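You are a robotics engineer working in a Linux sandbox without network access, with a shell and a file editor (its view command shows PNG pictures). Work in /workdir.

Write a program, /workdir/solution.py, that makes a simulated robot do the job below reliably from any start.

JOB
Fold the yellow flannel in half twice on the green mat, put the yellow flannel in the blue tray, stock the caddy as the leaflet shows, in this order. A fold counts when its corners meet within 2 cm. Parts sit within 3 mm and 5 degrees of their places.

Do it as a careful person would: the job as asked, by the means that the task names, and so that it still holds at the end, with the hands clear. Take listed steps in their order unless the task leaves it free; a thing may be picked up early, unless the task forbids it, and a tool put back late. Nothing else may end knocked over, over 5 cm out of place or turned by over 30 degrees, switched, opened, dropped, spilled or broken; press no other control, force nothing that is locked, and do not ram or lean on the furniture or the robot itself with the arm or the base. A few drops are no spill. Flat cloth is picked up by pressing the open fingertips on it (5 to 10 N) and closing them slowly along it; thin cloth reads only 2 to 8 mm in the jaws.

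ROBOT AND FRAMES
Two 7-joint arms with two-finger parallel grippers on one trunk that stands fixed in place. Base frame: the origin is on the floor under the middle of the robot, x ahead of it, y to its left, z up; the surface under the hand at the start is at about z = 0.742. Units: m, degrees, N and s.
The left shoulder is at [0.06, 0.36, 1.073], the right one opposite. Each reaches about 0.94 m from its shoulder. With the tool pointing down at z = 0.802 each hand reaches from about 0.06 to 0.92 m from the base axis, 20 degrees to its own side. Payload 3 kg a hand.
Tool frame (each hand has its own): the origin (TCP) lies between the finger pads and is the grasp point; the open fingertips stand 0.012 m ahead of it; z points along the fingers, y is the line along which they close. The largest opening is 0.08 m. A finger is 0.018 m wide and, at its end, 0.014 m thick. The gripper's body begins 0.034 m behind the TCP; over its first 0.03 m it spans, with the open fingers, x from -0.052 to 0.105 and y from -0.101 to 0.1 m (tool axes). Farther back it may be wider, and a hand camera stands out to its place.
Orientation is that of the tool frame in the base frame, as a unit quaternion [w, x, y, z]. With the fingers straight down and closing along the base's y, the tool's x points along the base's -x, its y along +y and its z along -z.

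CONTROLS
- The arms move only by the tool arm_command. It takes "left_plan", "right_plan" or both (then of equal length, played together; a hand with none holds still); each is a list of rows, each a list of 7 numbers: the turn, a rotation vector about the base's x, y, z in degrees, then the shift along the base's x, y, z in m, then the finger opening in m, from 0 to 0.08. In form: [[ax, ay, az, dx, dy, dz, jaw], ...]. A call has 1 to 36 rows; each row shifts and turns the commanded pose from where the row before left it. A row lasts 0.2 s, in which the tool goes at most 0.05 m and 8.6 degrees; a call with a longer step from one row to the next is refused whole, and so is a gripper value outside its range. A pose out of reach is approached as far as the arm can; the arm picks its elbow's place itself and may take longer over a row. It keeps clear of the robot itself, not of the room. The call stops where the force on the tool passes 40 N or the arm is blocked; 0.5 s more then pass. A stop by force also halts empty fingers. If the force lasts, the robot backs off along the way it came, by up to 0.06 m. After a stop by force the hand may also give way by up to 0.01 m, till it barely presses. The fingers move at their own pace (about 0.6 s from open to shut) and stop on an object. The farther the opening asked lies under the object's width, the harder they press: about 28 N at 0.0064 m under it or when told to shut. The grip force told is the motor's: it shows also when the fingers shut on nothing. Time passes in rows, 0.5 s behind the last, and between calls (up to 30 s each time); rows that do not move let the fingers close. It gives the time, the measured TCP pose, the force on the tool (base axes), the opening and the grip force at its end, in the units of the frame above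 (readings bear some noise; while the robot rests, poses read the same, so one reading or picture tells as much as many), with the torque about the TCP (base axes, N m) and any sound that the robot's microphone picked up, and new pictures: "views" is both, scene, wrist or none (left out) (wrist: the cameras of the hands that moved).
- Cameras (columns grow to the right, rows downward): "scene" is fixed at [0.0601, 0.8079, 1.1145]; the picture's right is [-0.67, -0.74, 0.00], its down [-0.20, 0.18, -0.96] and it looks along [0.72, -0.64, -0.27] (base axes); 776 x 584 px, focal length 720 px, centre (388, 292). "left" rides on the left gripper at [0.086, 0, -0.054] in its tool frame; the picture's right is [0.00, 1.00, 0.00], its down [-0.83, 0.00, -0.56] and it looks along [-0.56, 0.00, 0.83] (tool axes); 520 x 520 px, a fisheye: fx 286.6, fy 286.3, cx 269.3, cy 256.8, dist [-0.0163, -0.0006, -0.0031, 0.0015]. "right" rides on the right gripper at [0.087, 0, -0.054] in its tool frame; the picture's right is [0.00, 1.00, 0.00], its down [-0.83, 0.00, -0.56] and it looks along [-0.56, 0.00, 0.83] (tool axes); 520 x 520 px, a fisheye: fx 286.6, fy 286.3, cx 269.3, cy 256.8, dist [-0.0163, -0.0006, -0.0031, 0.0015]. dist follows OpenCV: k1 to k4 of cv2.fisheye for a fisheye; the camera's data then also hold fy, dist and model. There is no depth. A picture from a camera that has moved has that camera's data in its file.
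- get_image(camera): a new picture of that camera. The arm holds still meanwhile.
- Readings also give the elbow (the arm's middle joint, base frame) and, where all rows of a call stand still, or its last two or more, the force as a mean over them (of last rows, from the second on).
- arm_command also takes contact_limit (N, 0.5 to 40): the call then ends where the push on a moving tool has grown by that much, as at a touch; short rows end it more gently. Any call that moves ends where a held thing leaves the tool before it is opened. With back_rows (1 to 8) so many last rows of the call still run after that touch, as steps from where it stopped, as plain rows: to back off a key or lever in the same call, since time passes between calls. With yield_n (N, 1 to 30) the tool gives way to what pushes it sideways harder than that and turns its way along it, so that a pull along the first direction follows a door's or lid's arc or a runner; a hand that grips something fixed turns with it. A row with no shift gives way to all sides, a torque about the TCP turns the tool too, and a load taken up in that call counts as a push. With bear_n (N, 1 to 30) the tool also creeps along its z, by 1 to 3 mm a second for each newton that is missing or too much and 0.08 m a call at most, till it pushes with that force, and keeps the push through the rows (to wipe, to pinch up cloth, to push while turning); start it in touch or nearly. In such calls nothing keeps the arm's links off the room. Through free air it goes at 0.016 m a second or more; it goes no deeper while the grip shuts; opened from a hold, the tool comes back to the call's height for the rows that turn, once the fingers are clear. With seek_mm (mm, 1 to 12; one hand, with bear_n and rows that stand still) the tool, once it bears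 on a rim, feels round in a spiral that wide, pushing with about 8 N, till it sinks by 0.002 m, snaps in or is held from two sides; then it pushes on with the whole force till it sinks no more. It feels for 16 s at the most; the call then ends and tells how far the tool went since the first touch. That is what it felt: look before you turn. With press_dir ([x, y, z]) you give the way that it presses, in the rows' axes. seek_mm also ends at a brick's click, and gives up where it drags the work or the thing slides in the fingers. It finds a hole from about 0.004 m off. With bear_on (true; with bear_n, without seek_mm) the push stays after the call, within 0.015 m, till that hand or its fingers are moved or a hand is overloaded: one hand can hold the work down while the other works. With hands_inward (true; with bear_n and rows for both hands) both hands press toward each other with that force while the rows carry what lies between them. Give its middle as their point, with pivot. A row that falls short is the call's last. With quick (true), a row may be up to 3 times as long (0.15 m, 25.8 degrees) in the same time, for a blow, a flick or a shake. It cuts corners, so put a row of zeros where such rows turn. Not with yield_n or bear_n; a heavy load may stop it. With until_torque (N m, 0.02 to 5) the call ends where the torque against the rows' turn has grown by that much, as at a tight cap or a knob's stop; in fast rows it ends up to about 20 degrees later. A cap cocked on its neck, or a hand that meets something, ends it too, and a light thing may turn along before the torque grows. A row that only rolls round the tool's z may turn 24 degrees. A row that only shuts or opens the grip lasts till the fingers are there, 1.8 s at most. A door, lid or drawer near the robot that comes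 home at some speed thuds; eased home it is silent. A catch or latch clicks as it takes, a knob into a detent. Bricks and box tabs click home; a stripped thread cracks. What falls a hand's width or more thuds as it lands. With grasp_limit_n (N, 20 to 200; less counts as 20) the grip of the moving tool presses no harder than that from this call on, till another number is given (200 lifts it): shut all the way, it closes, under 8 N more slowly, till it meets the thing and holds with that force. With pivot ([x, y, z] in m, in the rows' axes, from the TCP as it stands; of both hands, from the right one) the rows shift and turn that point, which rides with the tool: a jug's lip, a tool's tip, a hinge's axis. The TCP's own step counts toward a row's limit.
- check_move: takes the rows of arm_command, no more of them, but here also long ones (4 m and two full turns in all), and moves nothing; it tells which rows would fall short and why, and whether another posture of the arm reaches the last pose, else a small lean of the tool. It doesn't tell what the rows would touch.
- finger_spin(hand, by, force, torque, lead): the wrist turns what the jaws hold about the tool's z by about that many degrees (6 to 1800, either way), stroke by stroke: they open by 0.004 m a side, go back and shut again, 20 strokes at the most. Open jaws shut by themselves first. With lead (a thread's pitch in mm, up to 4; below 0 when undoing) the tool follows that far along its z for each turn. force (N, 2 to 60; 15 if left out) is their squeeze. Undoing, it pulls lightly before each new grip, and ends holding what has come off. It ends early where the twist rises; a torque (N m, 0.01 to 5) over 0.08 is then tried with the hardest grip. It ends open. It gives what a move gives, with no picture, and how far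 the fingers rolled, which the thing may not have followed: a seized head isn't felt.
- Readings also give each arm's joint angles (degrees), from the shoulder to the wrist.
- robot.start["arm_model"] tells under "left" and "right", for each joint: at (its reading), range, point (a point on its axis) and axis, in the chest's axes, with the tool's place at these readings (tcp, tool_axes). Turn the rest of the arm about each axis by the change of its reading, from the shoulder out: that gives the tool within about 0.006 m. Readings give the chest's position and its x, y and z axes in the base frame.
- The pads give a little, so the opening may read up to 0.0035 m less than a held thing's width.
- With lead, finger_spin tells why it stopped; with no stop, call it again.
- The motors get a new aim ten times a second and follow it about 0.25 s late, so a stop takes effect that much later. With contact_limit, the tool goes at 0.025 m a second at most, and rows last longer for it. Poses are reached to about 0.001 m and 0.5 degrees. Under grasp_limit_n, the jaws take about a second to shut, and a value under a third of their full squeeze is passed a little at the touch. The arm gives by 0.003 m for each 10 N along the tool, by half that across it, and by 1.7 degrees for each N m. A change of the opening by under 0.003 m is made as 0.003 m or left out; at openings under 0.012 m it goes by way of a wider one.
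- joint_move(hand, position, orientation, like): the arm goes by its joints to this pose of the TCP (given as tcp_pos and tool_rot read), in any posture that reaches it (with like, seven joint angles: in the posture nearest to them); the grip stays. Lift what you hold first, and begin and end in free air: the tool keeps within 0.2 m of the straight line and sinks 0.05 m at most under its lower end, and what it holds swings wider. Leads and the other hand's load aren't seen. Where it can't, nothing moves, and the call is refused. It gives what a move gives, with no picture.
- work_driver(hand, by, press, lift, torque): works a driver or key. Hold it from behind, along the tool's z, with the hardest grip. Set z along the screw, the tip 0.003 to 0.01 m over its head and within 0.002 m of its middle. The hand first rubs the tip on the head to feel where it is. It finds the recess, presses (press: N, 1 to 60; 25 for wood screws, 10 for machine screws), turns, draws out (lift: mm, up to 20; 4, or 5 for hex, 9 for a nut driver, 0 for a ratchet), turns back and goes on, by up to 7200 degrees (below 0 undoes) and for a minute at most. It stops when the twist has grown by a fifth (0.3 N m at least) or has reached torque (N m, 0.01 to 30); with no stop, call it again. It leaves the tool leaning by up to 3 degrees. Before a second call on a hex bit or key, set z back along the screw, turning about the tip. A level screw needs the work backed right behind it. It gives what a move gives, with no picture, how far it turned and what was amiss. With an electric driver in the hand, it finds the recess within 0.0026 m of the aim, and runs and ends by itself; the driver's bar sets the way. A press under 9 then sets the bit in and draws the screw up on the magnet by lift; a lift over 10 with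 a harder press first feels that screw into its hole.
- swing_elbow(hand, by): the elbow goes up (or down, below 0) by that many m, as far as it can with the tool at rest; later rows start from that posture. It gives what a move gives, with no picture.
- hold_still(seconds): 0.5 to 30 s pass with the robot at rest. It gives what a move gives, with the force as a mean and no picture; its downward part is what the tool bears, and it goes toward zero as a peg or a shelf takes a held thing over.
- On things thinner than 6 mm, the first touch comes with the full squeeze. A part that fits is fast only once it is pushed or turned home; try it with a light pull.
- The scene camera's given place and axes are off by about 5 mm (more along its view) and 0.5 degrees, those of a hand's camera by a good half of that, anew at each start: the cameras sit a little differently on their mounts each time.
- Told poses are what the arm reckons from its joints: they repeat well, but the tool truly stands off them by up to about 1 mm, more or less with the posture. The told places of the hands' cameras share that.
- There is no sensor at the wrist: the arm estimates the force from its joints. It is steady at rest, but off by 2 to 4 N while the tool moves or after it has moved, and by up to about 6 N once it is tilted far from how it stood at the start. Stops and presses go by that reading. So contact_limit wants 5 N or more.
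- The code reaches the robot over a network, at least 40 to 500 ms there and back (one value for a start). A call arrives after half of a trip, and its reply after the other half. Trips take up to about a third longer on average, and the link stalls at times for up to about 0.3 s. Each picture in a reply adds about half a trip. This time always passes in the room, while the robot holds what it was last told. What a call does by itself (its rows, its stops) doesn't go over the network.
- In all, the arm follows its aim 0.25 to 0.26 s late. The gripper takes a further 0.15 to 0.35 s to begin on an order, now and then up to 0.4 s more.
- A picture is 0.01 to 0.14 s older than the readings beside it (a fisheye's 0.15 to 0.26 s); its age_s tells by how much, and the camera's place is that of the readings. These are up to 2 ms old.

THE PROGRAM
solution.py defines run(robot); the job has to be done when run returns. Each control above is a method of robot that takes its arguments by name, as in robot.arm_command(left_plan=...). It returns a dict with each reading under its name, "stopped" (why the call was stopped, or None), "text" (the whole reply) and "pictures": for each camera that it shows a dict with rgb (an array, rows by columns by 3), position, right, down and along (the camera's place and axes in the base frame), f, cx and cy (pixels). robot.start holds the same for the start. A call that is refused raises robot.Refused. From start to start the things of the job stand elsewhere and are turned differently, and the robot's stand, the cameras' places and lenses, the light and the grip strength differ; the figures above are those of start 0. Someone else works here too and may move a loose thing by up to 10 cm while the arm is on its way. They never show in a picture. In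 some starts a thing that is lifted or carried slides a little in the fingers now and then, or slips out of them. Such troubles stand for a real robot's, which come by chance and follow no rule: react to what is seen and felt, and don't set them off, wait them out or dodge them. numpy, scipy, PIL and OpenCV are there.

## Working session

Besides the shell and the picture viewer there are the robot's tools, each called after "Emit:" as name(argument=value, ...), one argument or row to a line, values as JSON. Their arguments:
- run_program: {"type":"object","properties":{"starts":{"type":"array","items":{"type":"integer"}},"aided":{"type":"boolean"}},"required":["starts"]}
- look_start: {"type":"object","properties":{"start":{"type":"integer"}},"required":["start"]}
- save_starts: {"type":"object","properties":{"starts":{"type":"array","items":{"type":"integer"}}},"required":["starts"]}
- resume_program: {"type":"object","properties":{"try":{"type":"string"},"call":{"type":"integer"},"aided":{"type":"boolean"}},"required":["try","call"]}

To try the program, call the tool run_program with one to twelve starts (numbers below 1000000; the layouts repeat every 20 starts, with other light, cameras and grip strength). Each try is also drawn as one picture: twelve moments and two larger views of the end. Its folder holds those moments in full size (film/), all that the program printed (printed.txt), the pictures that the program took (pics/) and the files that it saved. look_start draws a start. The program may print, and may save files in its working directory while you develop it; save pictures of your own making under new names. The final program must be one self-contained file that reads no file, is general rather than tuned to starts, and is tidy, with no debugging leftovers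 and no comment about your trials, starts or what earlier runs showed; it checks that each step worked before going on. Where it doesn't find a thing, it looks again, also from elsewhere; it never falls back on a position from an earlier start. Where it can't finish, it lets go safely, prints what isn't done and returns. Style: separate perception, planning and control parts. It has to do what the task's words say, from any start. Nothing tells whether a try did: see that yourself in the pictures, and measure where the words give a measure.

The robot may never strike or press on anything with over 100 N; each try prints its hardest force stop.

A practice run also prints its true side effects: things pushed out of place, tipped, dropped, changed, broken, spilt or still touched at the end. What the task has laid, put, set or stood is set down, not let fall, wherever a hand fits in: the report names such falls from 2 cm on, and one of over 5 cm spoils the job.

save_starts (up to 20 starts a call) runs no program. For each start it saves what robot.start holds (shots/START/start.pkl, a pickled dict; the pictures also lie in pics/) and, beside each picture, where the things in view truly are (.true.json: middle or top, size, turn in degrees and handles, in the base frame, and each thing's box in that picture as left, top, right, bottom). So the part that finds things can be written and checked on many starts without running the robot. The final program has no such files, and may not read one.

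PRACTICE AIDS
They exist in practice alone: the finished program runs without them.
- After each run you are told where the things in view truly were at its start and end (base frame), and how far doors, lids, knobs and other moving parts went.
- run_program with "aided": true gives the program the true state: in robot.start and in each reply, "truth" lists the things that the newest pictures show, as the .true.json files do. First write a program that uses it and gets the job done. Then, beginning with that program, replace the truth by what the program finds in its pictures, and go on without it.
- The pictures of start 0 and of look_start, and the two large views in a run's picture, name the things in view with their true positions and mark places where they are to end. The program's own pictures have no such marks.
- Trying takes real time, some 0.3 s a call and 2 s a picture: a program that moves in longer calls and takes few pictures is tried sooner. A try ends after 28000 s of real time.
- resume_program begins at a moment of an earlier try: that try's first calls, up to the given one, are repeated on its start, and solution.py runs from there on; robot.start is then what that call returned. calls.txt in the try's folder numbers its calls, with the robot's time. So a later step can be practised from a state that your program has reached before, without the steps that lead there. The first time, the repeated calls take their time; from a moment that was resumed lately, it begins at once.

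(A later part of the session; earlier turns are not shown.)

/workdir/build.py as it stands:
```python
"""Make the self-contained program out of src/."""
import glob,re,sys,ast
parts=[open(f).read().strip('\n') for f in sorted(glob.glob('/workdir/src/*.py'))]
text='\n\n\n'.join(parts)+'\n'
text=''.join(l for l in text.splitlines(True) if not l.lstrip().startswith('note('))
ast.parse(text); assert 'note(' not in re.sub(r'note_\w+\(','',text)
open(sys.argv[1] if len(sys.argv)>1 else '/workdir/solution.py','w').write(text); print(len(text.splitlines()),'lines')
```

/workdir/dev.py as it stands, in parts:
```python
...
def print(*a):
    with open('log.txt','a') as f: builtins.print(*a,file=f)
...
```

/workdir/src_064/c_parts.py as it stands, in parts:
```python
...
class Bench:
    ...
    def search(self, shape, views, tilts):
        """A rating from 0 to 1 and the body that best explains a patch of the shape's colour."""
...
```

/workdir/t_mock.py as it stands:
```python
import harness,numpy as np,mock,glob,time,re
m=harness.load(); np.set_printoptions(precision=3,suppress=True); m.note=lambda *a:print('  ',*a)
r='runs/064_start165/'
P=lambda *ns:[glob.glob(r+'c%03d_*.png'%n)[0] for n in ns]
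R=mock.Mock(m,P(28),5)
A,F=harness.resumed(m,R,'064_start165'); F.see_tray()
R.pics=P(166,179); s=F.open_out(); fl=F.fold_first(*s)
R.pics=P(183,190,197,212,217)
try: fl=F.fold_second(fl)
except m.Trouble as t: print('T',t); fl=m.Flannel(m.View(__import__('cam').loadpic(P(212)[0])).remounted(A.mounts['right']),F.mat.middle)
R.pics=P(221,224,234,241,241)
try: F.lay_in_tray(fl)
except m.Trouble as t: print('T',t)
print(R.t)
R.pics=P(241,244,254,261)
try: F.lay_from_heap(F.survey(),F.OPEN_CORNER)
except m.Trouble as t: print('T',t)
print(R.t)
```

View /workdir/v/a.png

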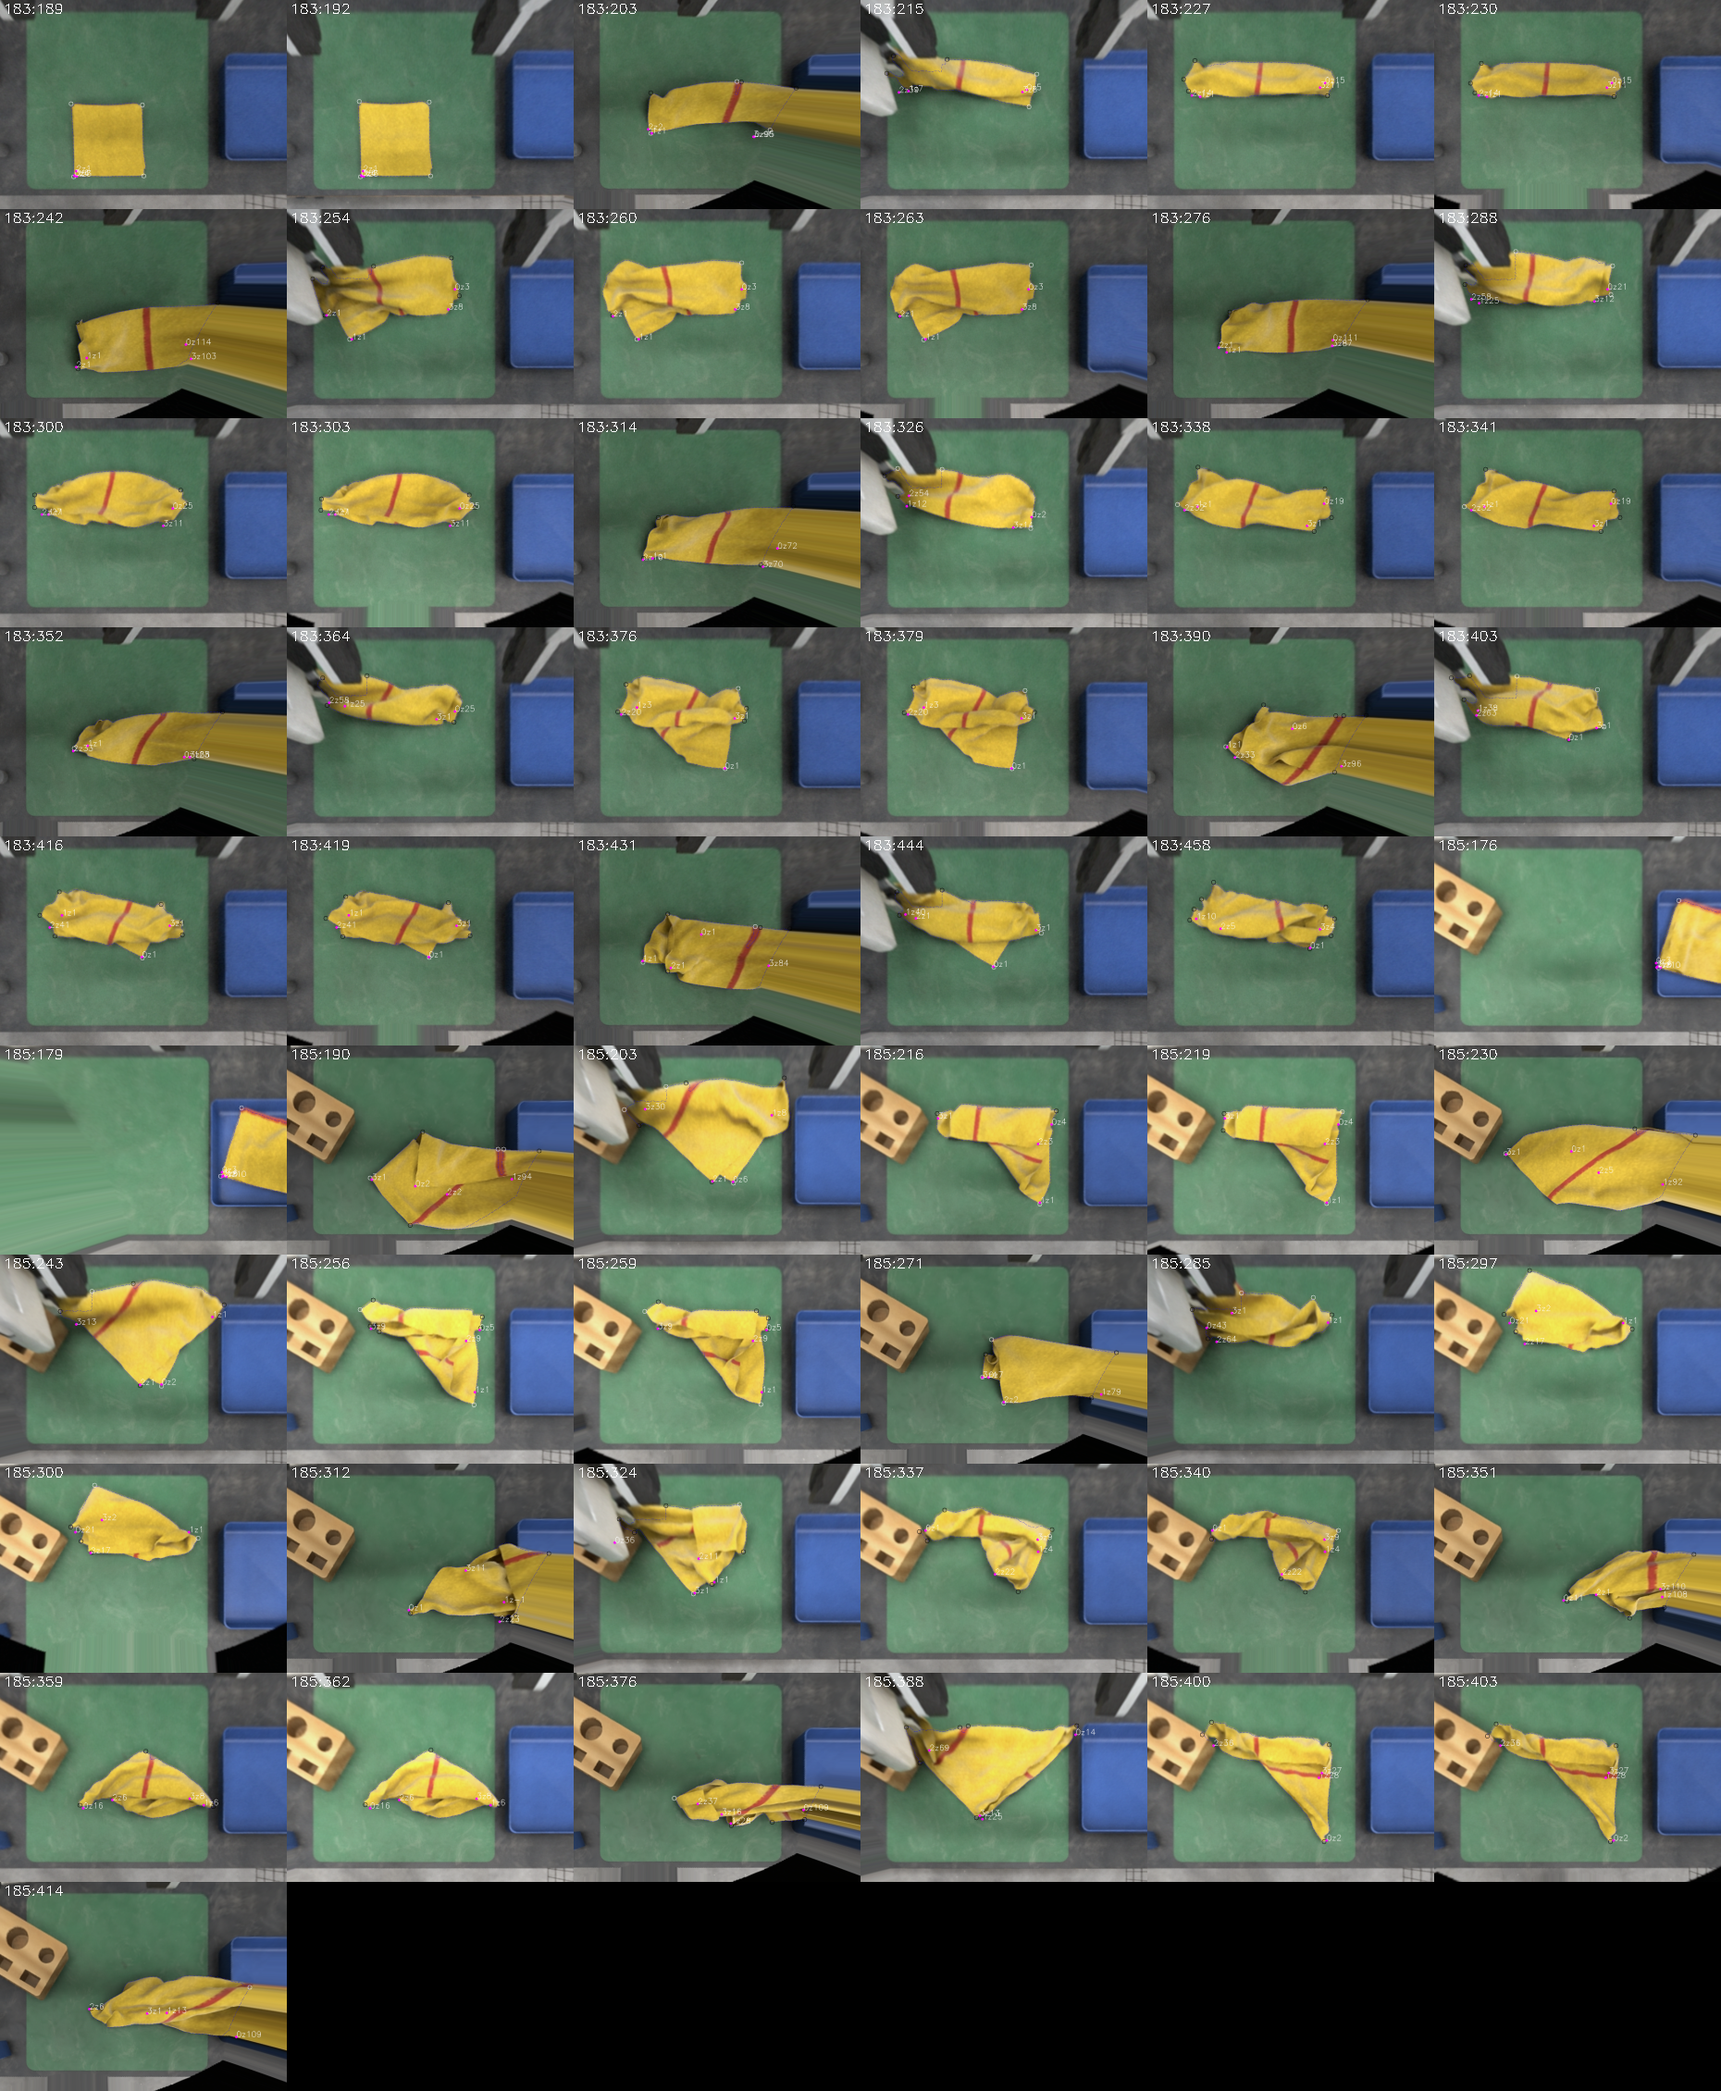

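```bash
cd /workdir; cat > t_pass.py <<'E'
import sys,glob,re,ast,numpy as np
rows=[]
for d in sorted(sum([glob.glob(f'runs/{r}*') for r in sys.argv[1:]],[])):
    L=open(d+'/log.txt').read().splitlines(); W=[]; before=None; k=0; info={}
    for i,l in enumerate(L):
        if 'lay_from_heap>take>pinch' in l and 'bear_n' not in l and not L[i+1].startswith('pinch False'):
            h,w,g=re.search(r' ([lr]):.* w(-?[0-9.]+) g([0-9.]+)',l).groups(); W.append((h,float(w)*1000,float(g),l[1:l.index(']')]))
        if l.startswith(('diagonal','side')): info[l.split()[0]]=float(l.split()[1])
        if l.startswith('open '):
            s=float(l.split()[1])
            if len(W)==3 and [w[0] for w in W]==list('rlr') and len(info)==2: rows.append((d[5:8]+'_'+d[14:],before,W,info,s,k))
            W=[]; before=s; k+=1; info={}
import pickle; pickle.dump(rows,open('v/pass.pkl','wb'))
for r in sorted(rows,key=lambda r:r[2][2][1]): print(r[0],r[2][2][3],f'k{r[5]} {r[1]:.2f} |',*[f'{w[1]:.1f}/{w[2]:.0f}' for w in r[2]],f"d{r[3]['diagonal']:.2f} s{r[3]['side']:.2f} -> {r[4]:.2f}",'OK' if r[4]>0.54 else '')
E
python3 t_pass.py 062 064 067
```

```text
064_172 208 k4 0.28 | 3.3/14 2.6/4 2.0/33 d0.28 s0.13 -> 0.54 
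064_172 286 k6 0.36 | 2.6/33 4.0/11 2.0/33 d0.30 s0.22 -> 0.67 OK
067_186 121 k2 0.56 | 2.7/4 3.7/24 2.0/24 d0.30 s0.27 -> 0.25 
062_147 109 k3 0.58 | 3.4/14 2.9/8 2.1/44 d0.35 s0.21 -> 0.76 OK
062_150 421 k23 0.70 | 2.7/8 4.2/7 2.1/27 d0.28 s0.14 -> 0.33 
064_170 103 k2 0.28 | 2.9/29 2.6/8 2.1/4 d0.25 s0.13 -> 0.27 
067_192 385 k8 0.26 | 7.5/24 2.6/7 2.1/40 d0.32 s0.23 -> 0.88 OK
062_158 324 k8 0.52 | 2.2/27 3.6/8 2.2/26 d0.35 s0.22 -> 0.79 OK
064_167 269 k6 0.32 | 2.9/29 3.8/29 2.2/29 d0.28 s0.20 -> 0.57 OK
064_170 326 k10 0.32 | 2.7/6 3.7/11 2.2/29 d0.24 s0.25 -> 0.40 
067_198 478 k16 0.27 | 2.9/4 3.6/4 2.2/22 d0.29 s0.22 -> 0.47 
062_147 288 k11 0.45 | 2.1/44 2.1/44 2.3/44 d0.32 s0.20 -> 0.74 OK
064_172 247 k5 0.54 | 2.6/33 2.6/33 2.3/33 d0.34 s0.24 -> 0.36 
067_197 135 k2 0.35 | 3.1/35 2.2/11 2.3/33 d0.30 s0.22 -> 0.72 OK
062_141 100 k2 0.40 | 3.0/6 2.7/8 2.4/14 d0.29 s0.19 -> 0.55 OK
062_141 148 k3 0.55 | 2.7/14 3.9/42 2.4/13 d0.32 s0.20 -> 0.41 
062_144 190 k4 0.30 | 3.6/5 2.4/19 2.4/28 d0.28 s0.21 -> 0.55 OK
062_150 63 k1 0.28 | 1.8/7 1.5/27 2.4/27 d0.29 s0.25 -> 0.60 OK
062_150 341 k18 0.34 | 8.1/14 2.4/27 2.4/27 d0.22 s0.22 -> 0.62 OK
062_150 544 k26 0.34 | 1.8/27 2.4/27 2.4/27 d0.33 s0.23 -> 0.76 OK
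064_167 87 k2 0.26 | 3.2/7 2.4/29 2.4/29 d0.32 s0.22 -> 0.71 OK
067_189 223 k4 0.26 | 2.4/10 3.2/8 2.4/12 d0.29 s0.22 -> 0.34 
067_189 305 k6 0.43 | 2.8/45 2.4/12 2.4/28 d0.25 s0.21 -> 0.76 OK
067_193 290 k5 0.37 | 2.0/6 2.7/31 2.4/36 d0.32 s0.18 -> 0.78 OK
062_142 58 k1 0.24 | 3.1/41 2.5/41 2.5/13 d0.25 s0.20 -> 0.59 OK
062_143 193 k4 0.31 | 3.6/8 2.9/11 2.5/19 d0.28 s0.22 -> 0.61 OK
062_158 94 k1 0.26 | 2.9/27 4.0/6 2.5/27 d0.32 s0.23 -> 0.51 
064_165 148 k4 0.22 | 2.2/35 2.2/35 2.5/34 d0.27 s0.23 -> 0.75 OK
064_165 387 k12 0.52 | 2.8/7 4.5/35 2.5/11 d0.33 s0.19 -> 0.66 OK
064_166 81 k1 0.24 | 4.0/9 4.3/33 2.5/32 d0.26 s0.26 -> 0.28 
064_166 118 k2 0.28 | 3.2/32 2.9/7 2.5/32 d0.27 s0.23 -> 0.73 OK
067_181 200 k4 0.27 | 2.9/9 2.8/9 2.5/11 d0.34 s0.23 -> 0.80 OK
062_144 100 k2 0.53 | 1.9/28 8.2/26 2.6/11 d0.36 s0.23 -> 0.46 
062_144 150 k3 0.46 | 2.6/12 3.1/6 2.6/11 d0.26 s0.27 -> 0.30 
062_144 243 k6 0.52 | 2.4/28 2.9/28 2.6/9 d0.29 s0.22 -> 0.49 
062_157 79 k1 0.23 | 3.0/14 2.0/39 2.6/6 d0.30 s0.22 -> 0.33 
062_159 96 k2 0.41 | 2.6/5 1.7/8 2.6/6 d0.31 s0.23 -> 0.65 OK
064_164 400 k10 0.22 | 1.9/7 8.0/34 2.6/36 d0.25 s0.23 -> 0.69 OK
064_170 157 k3 0.27 | 2.9/4 7.2/18 2.6/11 d0.32 s0.22 -> 0.73 OK
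064_178 82 k1 0.25 | 3.2/35 3.2/6 2.6/14 d0.27 s0.17 -> 0.48 
064_178 119 k2 0.48 | 2.9/7 2.9/4 2.6/5 d0.35 s0.25 -> 0.90 OK
067_192 240 k4 0.27 | 2.9/11 2.9/7 2.6/6 d0.30 s0.24 -> 0.63 OK
067_194 119 k2 0.33 | 2.6/10 2.9/10 2.6/10 d0.31 s0.23 -> 0.36 
067_194 157 k3 0.36 | 2.6/10 2.9/41 2.6/8 d0.28 s0.21 -> 0.28 
067_194 292 k5 0.55 | 2.6/7 2.6/14 2.6/12 d0.33 s0.23 -> 0.73 OK
062_141 311 k7 0.27 | 2.4/12 3.3/10 2.7/8 d0.25 s0.21 -> 0.70 OK
062_143 104 k1 0.22 | 2.5/28 2.7/6 2.7/5 d0.30 s0.11 -> 0.74 OK
062_146 78 k1 0.24 | 3.8/10 2.7/6 2.7/7 d0.25 s0.22 -> 0.76 OK
062_147 60 k1 0.26 | 2.9/44 2.9/13 2.7/9 d0.27 s0.20 -> 0.60 OK
064_167 306 k7 0.57 | 2.9/7 1.7/29 2.7/8 d0.30 s0.25 -> 0.78 OK
064_167 397 k12 0.27 | 2.9/8 3.2/14 2.7/8 d0.29 s0.20 -> 0.43 
064_169 93 k1 0.26 | 2.6/37 2.4/7 2.7/9 d0.29 s0.21 -> 0.69 OK
064_170 276 k8 0.53 | 2.9/15 2.6/29 2.7/7 d0.32 s0.21 -> 0.61 OK
064_177 84 k1 0.23 | 3.2/7 3.5/5 2.7/8 d0.30 s0.16 -> 0.64 OK
064_177 278 k7 0.28 | 1.9/30 3.0/4 2.7/8 d0.21 s0.23 -> 0.57 OK
067_180 66 k1 0.22 | 2.7/10 3.2/8 2.7/8 d0.25 s0.24 -> 0.54 
067_180 108 k2 0.54 | 2.7/7 2.4/44 2.7/9 d0.28 s0.20 -> 0.72 OK
067_180 333 k8 0.28 | 3.8/11 7.3/26 2.7/10 d0.28 s0.26 -> 0.83 OK
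067_186 81 k1 0.24 | 4.4/24 3.1/5 2.7/7 d0.25 s0.21 -> 0.56 OK
067_186 201 k4 0.33 | 3.4/24 3.1/4 2.7/5 d0.29 s0.23 -> 0.64 OK
067_186 289 k6 0.41 | 2.7/5 4.4/24 2.7/4 d0.32 s0.18 -> 0.64 OK
067_193 94 k1 0.23 | 3.4/11 2.0/36 2.7/11 d0.32 s0.22 -> 0.75 OK
067_193 425 k11 0.35 | 2.7/8 3.1/36 2.7/5 d0.33 s0.19 -> 0.64 OK
067_197 84 k1 0.23 | 3.4/7 2.9/8 2.7/10 d0.31 s0.24 -> 0.35 
062_142 109 k3 0.28 | 2.2/16 2.5/15 2.8/7 d0.29 s0.22 -> 0.85 OK
064_160 188 k4 0.52 | 2.3/5 8.5/22 2.8/4 d0.31 s0.21 -> 0.33 
064_160 225 k5 0.33 | 2.8/5 1.8/30 2.8/7 d0.28 s0.26 -> 0.73 OK
064_165 61 k1 0.26 | 3.1/10 3.1/4 2.8/9 d0.31 s0.26 -> 0.43 
064_167 229 k5 0.28 | 1.5/29 2.7/7 2.8/9 d0.27 s0.23 -> 0.32 
067_181 64 k1 0.23 | 3.0/3 2.5/4 2.8/9 d0.33 s0.25 -> 0.80 OK
067_181 339 k7 0.27 | 3.0/6 3.8/34 2.8/7 d0.23 s0.26 -> 0.61 OK
067_185 431 k9 0.31 | 3.5/6 3.4/7 2.8/6 d0.30 s0.18 -> 0.77 OK
067_189 85 k1 0.26 | 2.0/7 2.4/6 2.8/11 d0.30 s0.22 -> 0.83 OK
062_143 155 k3 0.32 | 2.3/28 2.3/27 2.9/3 d0.22 s0.23 -> 0.31 
062_144 61 k1 0.21 | 3.6/28 2.2/5 2.9/7 d0.26 s0.28 -> 0.53 
062_144 283 k7 0.49 | 3.4/9 4.6/6 2.9/9 d0.27 s0.15 -> 0.62 OK
062_148 75 k1 0.20 | 10.2/25 2.6/13 2.9/4 d0.30 s0.23 -> 0.73 OK
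062_158 136 k2 0.51 | 2.5/12 2.9/8 2.9/7 d0.31 s0.24 -> 0.78 OK
062_158 285 k7 0.27 | 3.2/27 3.6/27 2.9/11 d0.31 s0.22 -> 0.52 
064_161 62 k1 0.23 | 2.9/3 2.9/22 2.9/4 d0.28 s0.22 -> 0.75 OK
064_161 519 k14 0.45 | 2.9/5 2.6/22 2.9/3 d0.36 s0.22 -> 0.82 OK
064_163 92 k1 0.22 | 2.8/9 3.0/10 2.9/7 d0.29 s0.18 -> 0.70 OK
064_166 243 k5 0.26 | 3.6/32 4.0/32 2.9/6 d0.27 s0.23 -> 0.40 
064_170 367 k11 0.40 | 3.4/29 3.5/5 2.9/6 d0.32 s0.21 -> 0.63 OK
067_185 209 k4 0.26 | 2.9/6 2.5/23 2.9/11 d0.32 s0.23 -> 0.33 
067_192 93 k1 0.23 | 2.6/8 2.1/7 2.9/6 d0.32 s0.26 -> 0.73 OK
067_194 81 k1 0.24 | 3.5/11 4.1/41 2.9/6 d0.29 s0.19 -> 0.33 
062_141 60 k1 0.23 | 3.3/6 2.4/12 3.0/5 d0.28 s0.27 -> 0.40 
062_150 456 k24 0.33 | 3.3/8 2.7/27 3.0/27 d0.26 s0.26 -> 0.31 
062_153 88 k1 0.24 | 3.6/7 2.7/10 3.0/4 d0.34 s0.23 -> 0.77 OK
062_157 117 k2 0.33 | 2.6/4 4.0/9 3.0/4 d0.33 s0.23 -> 0.62 OK
064_160 66 k1 0.21 | 4.6/7 2.3/3 3.0/5 d0.25 s0.23 -> 0.34 
064_172 83 k1 0.23 | 2.0/33 3.0/5 3.0/5 d0.33 s0.23 -> 0.77 OK
064_160 116 k2 0.34 | 3.7/30 2.8/10 3.2/7 d0.26 s0.23 -> 0.29 
067_198 95 k1 0.26 | 2.9/22 2.9/4 3.2/22 d0.33 s0.21 -> 0.41 
067_198 517 k17 0.47 | 2.4/22 6.9/14 3.2/3 d0.25 s0.24 -> 0.48 
062_141 187 k4 0.41 | 2.4/18 3.0/11 3.3/9 d0.26 s0.24 -> 0.75 OK
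062_150 495 k25 0.31 | 3.0/26 3.6/7 3.3/8 d0.32 s0.23 -> 0.34 
067_185 249 k5 0.33 | 8.9/22 2.5/23 3.3/6 d0.35 s0.23 -> 0.33 
067_183 293 k7 0.41 | 3.9/4 3.9/6 3.4/20 d0.25 s0.27 -> 0.34 
067_183 369 k9 0.32 | 5.0/20 3.6/20 3.4/20 d0.24 s0.22 -> 0.38 
067_183 451 k11 0.30 | 3.4/20 3.4/20 3.4/5 d0.25 s0.20 -> 0.29 
067_186 240 k5 0.64 | 2.7/5 4.8/24 3.4/24 d0.34 s0.20 -> 0.41 
067_193 376 k10 0.87 | 2.0/36 3.4/12 3.4/36 d0.35 s0.22 -> 0.35 
062_147 466 k18 0.25 | 3.8/15 4.0/12 3.6/44 d0.23 s0.24 -> 0.25 
067_183 331 k8 0.34 | 3.1/20 4.5/20 3.6/3 d0.25 s0.26 -> 0.32 
067_185 290 k6 0.33 | 2.4/23 5.0/23 3.6/8 d0.24 s0.16 -> 0.33 
064_163 409 k10 0.28 | 2.3/27 2.3/27 3.7/9 d0.24 s0.17 -> 0.59 OK
067_180 288 k7 0.28 | 3.5/45 3.8/45 3.8/12 d0.24 s0.25 -> 0.28 
064_163 547 k16 0.36 | 2.8/7 3.5/6 3.9/7 d0.31 s0.20 -> 0.36 
064_163 478 k15 0.59 | 1.2/27 2.4/27 4.1/8 d0.37 s0.22 -> 0.36 
062_147 427 k17 0.26 | 4.4/44 3.2/9 4.2/44 d0.22 s0.24 -> 0.25 
067_183 409 k10 0.38 | 3.9/20 3.9/6 4.2/20 d0.23 s0.25 -> 0.30 
067_185 330 k7 0.33 | 2.3/23 2.7/23 4.7/14 d0.21 s0.16 -> 0.27 
067_186 162 k3 0.25 | 2.0/24 3.1/3 4.8/24 d0.28 s0.29 -> 0.33 
064_170 64 k1 0.28 | 2.2/6 3.5/29 7.0/23 d0.27 s0.26 -> 0.28 
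064_164 86 k1 0.21 | 3.8/35 2.2/36 8.3/35 d0.31 s0.21 -> 0.69 OK
064_169 325 k9 0.23 | 2.6/37 3.1/37 8.7/36 d0.27 s0.19 -> 0.58 OK
062_144 432 k12 0.28 | 2.4/7 2.4/28 8.9/25 d0.27 s0.20 -> 0.66 OK
067_183 220 k5 0.27 | 11.8/19 5.3/13 9.0/18 d0.25 s0.26 -> 0.24 
067_187 225 k4 0.26 | 4.6/6 1.8/23 9.4/22 d0.24 s0.18 -> 0.84 OK
067_185 72 k1 0.26 | 3.7/6 2.7/15 9.7/22 d0.32 s0.21 -> 0.72 OK
067_183 106 k1 0.22 | 2.8/9 2.8/5 10.4/18 d0.30 s0.20 -> 0.70 OK
067_198 134 k2 0.41 | 2.5/20 3.7/22 10.4/20 d0.31 s0.18 -> 0.70 OK
```

```bash
cd /workdir; python3 t_mock.py | tail -8; python3 build.py v/built.py; python3 -m pyflakes v/built.py 2>&1 | head; python3 - <<'E'
import ast,re,collections
src=open('/workdir/v/built.py').read(); t=ast.parse(src)
words=collections.Counter(re.findall(r'\w+',src))
for n in ast.walk(t):
    if isinstance(n,(ast.FunctionDef,ast.ClassDef)) and words[n.name]<2: print('unused def',n.name)
    if isinstance(n,ast.Name) and isinstance(n.ctx,ast.Store) and words[n.id]<2: print('unused name',n.id,n.lineno)
    if isinstance(n,ast.FunctionDef):
        used={x.id for x in ast.walk(n) if isinstance(x,ast.Name) and isinstance(x.ctx,ast.Load)}
        for a in n.args.args:
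            if a.arg not in used and a.arg!='self': print('unused arg',n.name,a.arg)
        for x in ast.walk(n):
            if isinstance(x,ast.Name) and isinstance(x.ctx,ast.Store) and x.id not in used and x.id!='_': print('unused local',n.name,x.id)
print(max(len(l) for l in src.splitlines()), sum(len(l)>130 for l in src.splitlines()))
E
sed -n 1,254p src/b_see.py
```

```text
   box [0.168 0.182] -15.229705810546875 1.0987471265511646 0.9005479886840908
   inside -0.0020033108102263247
   STAGE side
   ledge 0.003 16.3 5.3
128.89999999999998
   short
T the arms find no way
189.60000000000005
2241 lines
python3.13: No module named pyflakes
unused local mat_edges light
146 21
# ======================================================================================
# Perception: cameras and colours
# ======================================================================================

SHARP_EDGE = 0.5        # of the root of brightness, for each pixel


class View:
    """A picture with its camera, white-balanced and held as brightness and two log colour ratios."""

    def __init__(self, picture):
        self.rgb = np.asarray(picture["rgb"])
        self.position = np.array(picture["position"], float)
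        told = np.array([picture["right"], picture["down"], picture["along"]], float)
        self.axes = Rotation.from_matrix(told).as_matrix()
        self.focal = np.array([picture["f"], picture.get("fy", picture["f"])], float)
        self.centre = np.array([picture["cx"], picture["cy"]], float)
        self.dist = np.array(picture["dist"], float) if "dist" in picture else None
        self.image = self._balanced(self.rgb)
        self.free = self._open_field()

    @staticmethod
    def _balanced(rgb):
        image = rgb.astype(np.float32) + 2
        light, red, blue = colour_ratios(cv2.blur(image, (5, 5))[40:330:4, 60:-60:4])
        grey = (np.abs(red) < 0.16) & (np.abs(blue + 0.03) < 0.2) & (light > 25) & (light < 130)
        if grey.sum() > 150:
            image *= np.exp([-np.median(red[grey]), 0, -np.median(blue[grey])]).astype(np.float32)
        return image

    def remounted(self, mount):
        """The same view from a camera that sits off its told place: a turn and a shift in its own axes."""
        view = copy.copy(self)
        view.position = self.position + mount[3:] @ self.axes
        view.axes = Rotation.from_rotvec(mount[:3], degrees=True).as_matrix().T @ self.axes
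        return view

    def sample(self, points):
        """The colours at points in space."""
        pixels = self.project(points)
        return np.stack([ndimage.map_coordinates(self.image[..., k], [pixels[..., 1], pixels[..., 0]], order=1,
                                                 mode="nearest") for k in range(3)], -1)

    @cached_property
    def _slopes(self):
        smooth = cv2.GaussianBlur(np.sqrt(self.image), (0, 0), 0.7)
        return np.stack(np.gradient(smooth, axis=(1, 0)), -1).reshape(*smooth.shape[:2], 6)

    def slopes(self, pixels):
        """How fast each colour changes at pixels, to the right and downward."""
        return np.stack([ndimage.map_coordinates(self._slopes[..., k], [pixels[..., 1], pixels[..., 0]], order=1, mode="nearest")
                         for k in range(6)], -1).reshape(*pixels.shape[:-1], 3, 2)

    @cached_property
    def edge_maps(self):
        """For eight directions of its normal, how clear an edge there is near each pixel, from 0 to 1."""
        slopes = self._slopes.reshape(*self.rgb.shape, 2)
        return np.array([cv2.GaussianBlur(cv2.dilate(np.clip(np.linalg.norm(slopes @ heading(22.5 * k), axis=-1) / SHARP_EDGE - 0.3, 0, 1),
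                                                     disc(1)), (0, 0), 1.0) for k in range(8)])

    def project(self, points):
        local = (np.asarray(points, float) - self.position) @ self.axes.T
        if self.dist is None:
            return self.centre + self.focal * local[..., :2] / np.maximum(local[..., 2:], 1e-6)
        radius = np.maximum(np.hypot(local[..., 0], local[..., 1]), 1e-9)
        return self.centre + self.focal * local[..., :2] * (self._bent(np.arctan2(radius, local[..., 2])) / radius)[..., None]

    def _bent(self, theta):
        t2, k = theta * theta, self.dist
        return theta * (1 + t2 * (k[0] + t2 * (k[1] + t2 * (k[2] + t2 * k[3]))))

    def rays(self, pixels):
        flat = (np.asarray(pixels, float) - self.centre) / self.focal
        if self.dist is None:
            local = np.concatenate([flat, np.ones_like(flat[..., :1])], -1)
            return local / np.linalg.norm(local, axis=-1, keepdims=True) @ self.axes
        bent = np.maximum(np.linalg.norm(flat, axis=-1, keepdims=True), 1e-9)
        theta = bent
        for _ in range(4):
            theta = theta * bent / self._bent(theta)
        return np.concatenate([flat / bent * np.sin(theta), np.cos(theta)], -1) @ self.axes

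    def on_plane(self, pixels, z):
        rays = self.rays(pixels)
        return self.position + rays * (z - self.position[2]) / np.minimum(rays[..., 2:], -1e-6)

    def _open_field(self):
        """Which pixels lie in the lens's circle and clear of the hand's own body."""
        dv, du = np.indices(self.rgb.shape[:2]) - self.centre[::-1, None, None]
        free = (np.hypot(du, dv) < 290) & (dv < 175 - 0.0009 * du ** 2)
        return np.pad(free[2:-2, 2:-2], 2).astype(np.uint8)

    def cover(self, corners):
        """Rule out the pixels behind a convex thing that rides in front of the camera."""
        cv2.fillConvexPoly(self.free, cv2.convexHull(np.round(self.project(corners)).astype(np.int32)), 0)

    def cells(self, pixels):
        """The rows and columns nearest to pixels."""
        return tuple(np.clip(np.round(pixels[..., k]).astype(int), 0, self.rgb.shape[1 - k] - 1) for k in (1, 0))

    def shows(self, pixels):
        return self.free[self.cells(pixels)] > 0


def colour_ratios(image):
    """Brightness, log(red / green) and log(blue / green)."""
    return image.mean(-1), np.log(image[..., 0] / image[..., 1]), np.log(image[..., 2] / image[..., 1])


COLOURS = {
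    "yellow": lambda light, red, blue: (red > -0.08) & (red < 0.42) & (blue < -0.32 - 1.3 * np.maximum(red, 0)),
    "warm": lambda light, red, blue: (red > -0.05) & (blue < -0.2 + 0.5 * np.maximum(red, 0)),
    "wood": lambda light, red, blue: (red > 0.1) & (red < 0.5) & (blue < -1.4 * red) & (blue > -0.25 - 1.6 * red),
    "orange": lambda light, red, blue: (red > 0.4) & (blue < -0.7 * red) & (blue > -1.6 * red),
    "red": lambda light, red, blue: (red > 0.45) & (blue > -0.55 * red),
    "blue": lambda light, red, blue: (red < -0.15) & (blue > 0.25),
    "green": lambda light, red, blue: (red < -0.17) & (blue < -0.08),
}


class Plan:
    """A view redrawn as seen from straight above, true to scale at the height z."""

    def __init__(self, view, low, high, z, step=0.001):
        self.low, self.step = np.asarray(low, float), step
        shape = np.round((np.asarray(high) - self.low) / step).astype(int)
        grid = self.low + step * np.moveaxis(np.indices(shape), 0, -1)
        pixels = view.project(np.dstack([grid, np.full(shape, z)])).astype(np.float32)
        self.seen = view.shows(pixels)
        self.image = cv2.remap(view.image, pixels[..., 0], pixels[..., 1], cv2.INTER_LINEAR,
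                               borderMode=cv2.BORDER_REPLICATE)
        self.ratios = colour_ratios(cv2.GaussianBlur(self.image, (0, 0), 0.0008 / step))

    def colour(self, name):
        return COLOURS[name](*self.ratios) & self.seen & (self.ratios[0] > 12)

    def places(self, cells):
        return self.low + self.step * np.asarray(cells, float)

    def sample(self, grid, places):
        cells = (np.asarray(places) - self.low) / self.step
        return ndimage.map_coordinates(grid.astype(np.float32), np.moveaxis(cells, -1, 0), order=1, cval=0.0)

    def outline(self, mask):
        """The anticlockwise outline of a mask's largest patch, in even steps."""
        contours, _ = cv2.findContours(mask.astype(np.uint8), cv2.RETR_EXTERNAL, cv2.CHAIN_APPROX_NONE)
        points = self.places(max(contours, key=cv2.contourArea)[:, 0, ::-1])
        if cv2.contourArea(points.astype(np.float32), oriented=True) < 0:
            points = points[::-1]
        points = ndimage.gaussian_filter1d(points, 1.0, axis=0, mode="wrap")
        walked = np.concatenate([[0], np.cumsum(np.linalg.norm(np.diff(points, axis=0), axis=1))])
        even = np.arange(0, walked[-1], 0.001)
        return np.column_stack([np.interp(even, walked, points[:, k]) for k in (0, 1)])


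def softened(errors):
    """Residuals whose squares grow only linearly beyond 1, so that outliers count little."""
    return np.sign(errors) * np.sqrt(2 * (np.sqrt(1 + errors ** 2) - 1))


def largest(mask):
    labels, count = ndimage.label(mask)
    if count == 0:
        return mask
    return labels == 1 + np.argmax(np.bincount(labels.ravel())[1:])


def disc(radius):
    return cv2.getStructuringElement(cv2.MORPH_ELLIPSE, (2 * radius + 1, 2 * radius + 1))


def opened(mask, radius):
    return cv2.morphologyEx(mask.astype(np.uint8), cv2.MORPH_OPEN, disc(radius)) > 0


def closed(mask, radius):
    return cv2.morphologyEx(mask.astype(np.uint8), cv2.MORPH_CLOSE, disc(radius)) > 0


def grown(mask, radius):
    return cv2.dilate(mask.astype(np.uint8), disc(radius)) > 0


@dataclass(frozen=True, eq=False)
class Rectangle:
    middle: np.ndarray
    size: np.ndarray        # along the axis at yaw, and across it
    yaw: float

    @staticmethod
    def around(points):
        """The smallest rectangle round some points, with its yaw within 45 degrees of x."""
        middle, size, yaw = cv2.minAreaRect((np.asarray(points) * 1000).astype(np.float32))
        swapped = round((yaw - wrap(yaw, 90)) / 90) % 2
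        return Rectangle(np.array(middle) / 1000, np.array(size[::-1] if swapped else size) / 1000, wrap(yaw, 90))

    def place(self, along, across):
        return self.middle + turn2d(self.yaw) @ [along, across]

    def local(self, places):
        return (np.asarray(places) - self.middle) @ turn2d(self.yaw)

    def outside_by(self, places):
        """How far places lie outside the rectangle; below 0 inside."""
        return (np.abs(self.local(places)) - self.size / 2).max(-1)

    @property
    def corners(self):
        return np.array([self.place(*(self.size / 2 * s)) for s in ((-1, -1), (1, -1), (1, 1), (-1, 1))])


def find_mat(view):
    """The green mat's rectangle, or None unless the view shows all of it."""
    plan = Plan(view, (0.35, -0.75), (1.2, 0.65), MAT_Z, 0.002)
    patch = largest(opened(plan.colour("green"), 5))
    if patch.sum() * plan.step ** 2 < 0.06:
        return None
    mat = Rectangle.around(plan.places(np.argwhere(patch)))
    return mat if np.all(mat.size > 0.36) and np.all(mat.size < 0.48) else None


def mat_shows(view, place):
    """Whether the mat, in light or shade, is what the view shows at a place."""
    _, red, _ = colour_ratios(Plan(view, place - 0.003, place + 0.003, MAT_Z).image)
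    note("mat shows", np.median(red))
    return np.median(red) < -0.05


MAT_SIZE = np.array([0.41, 0.42])
MOUNT_SPREAD = np.array([0.25, 0.25, 0.25, 0.0022, 0.0022, 0.004])      # how far off a hand's camera may sit
POSE_SPREAD = np.array([0.07, 0.07, 0.07, 0.0006, 0.0006, 0.0006])      # and the hand from its told pose
TRAY_SIDE, TRAY_TOP = 0.225, BENCH_Z + 0.03
SIDES = np.array([[1.0, 0.0], [0.0, 1.0], [-1.0, 0.0], [0.0, -1.0]])    # a rectangle's outward normals


def find_tray(view):
    """The blue tray's rim, or None unless the view shows about all of it."""
    plan = Plan(view, (0.35, -0.95), (1.2, 0.4), TRAY_TOP, 0.002)
    patch = largest(closed(opened(plan.colour("blue"), 2), 5))
    if patch.sum() * plan.step ** 2 < 0.008:
        return None
    tray = Rectangle.around(plan.places(np.argwhere(patch)))
    return tray if np.all(np.abs(tray.size - TRAY_SIDE) < 0.05) else None


def mat_edges(view, mat):
    """For each side of the mat that shows: its normal, the pixels on it, and its height."""
    found, across = [], np.linspace(-0.012, 0.012, 49)
    for normal in SIDES:
        along = np.arange(-0.17, 0.17, 0.006)
        edge = normal * mat.size / 2 + along[:, None] * left_of(normal)
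        z = BENCH_Z if mat.local(view.position[:2]) @ normal > mat.size @ np.abs(normal) / 2 else MAT_Z
        flat = mat.middle + (edge[:, None] + across[:, None] * normal) @ turn2d(mat.yaw).T
        points = np.dstack([flat, np.full(flat.shape[:2], z)])
```

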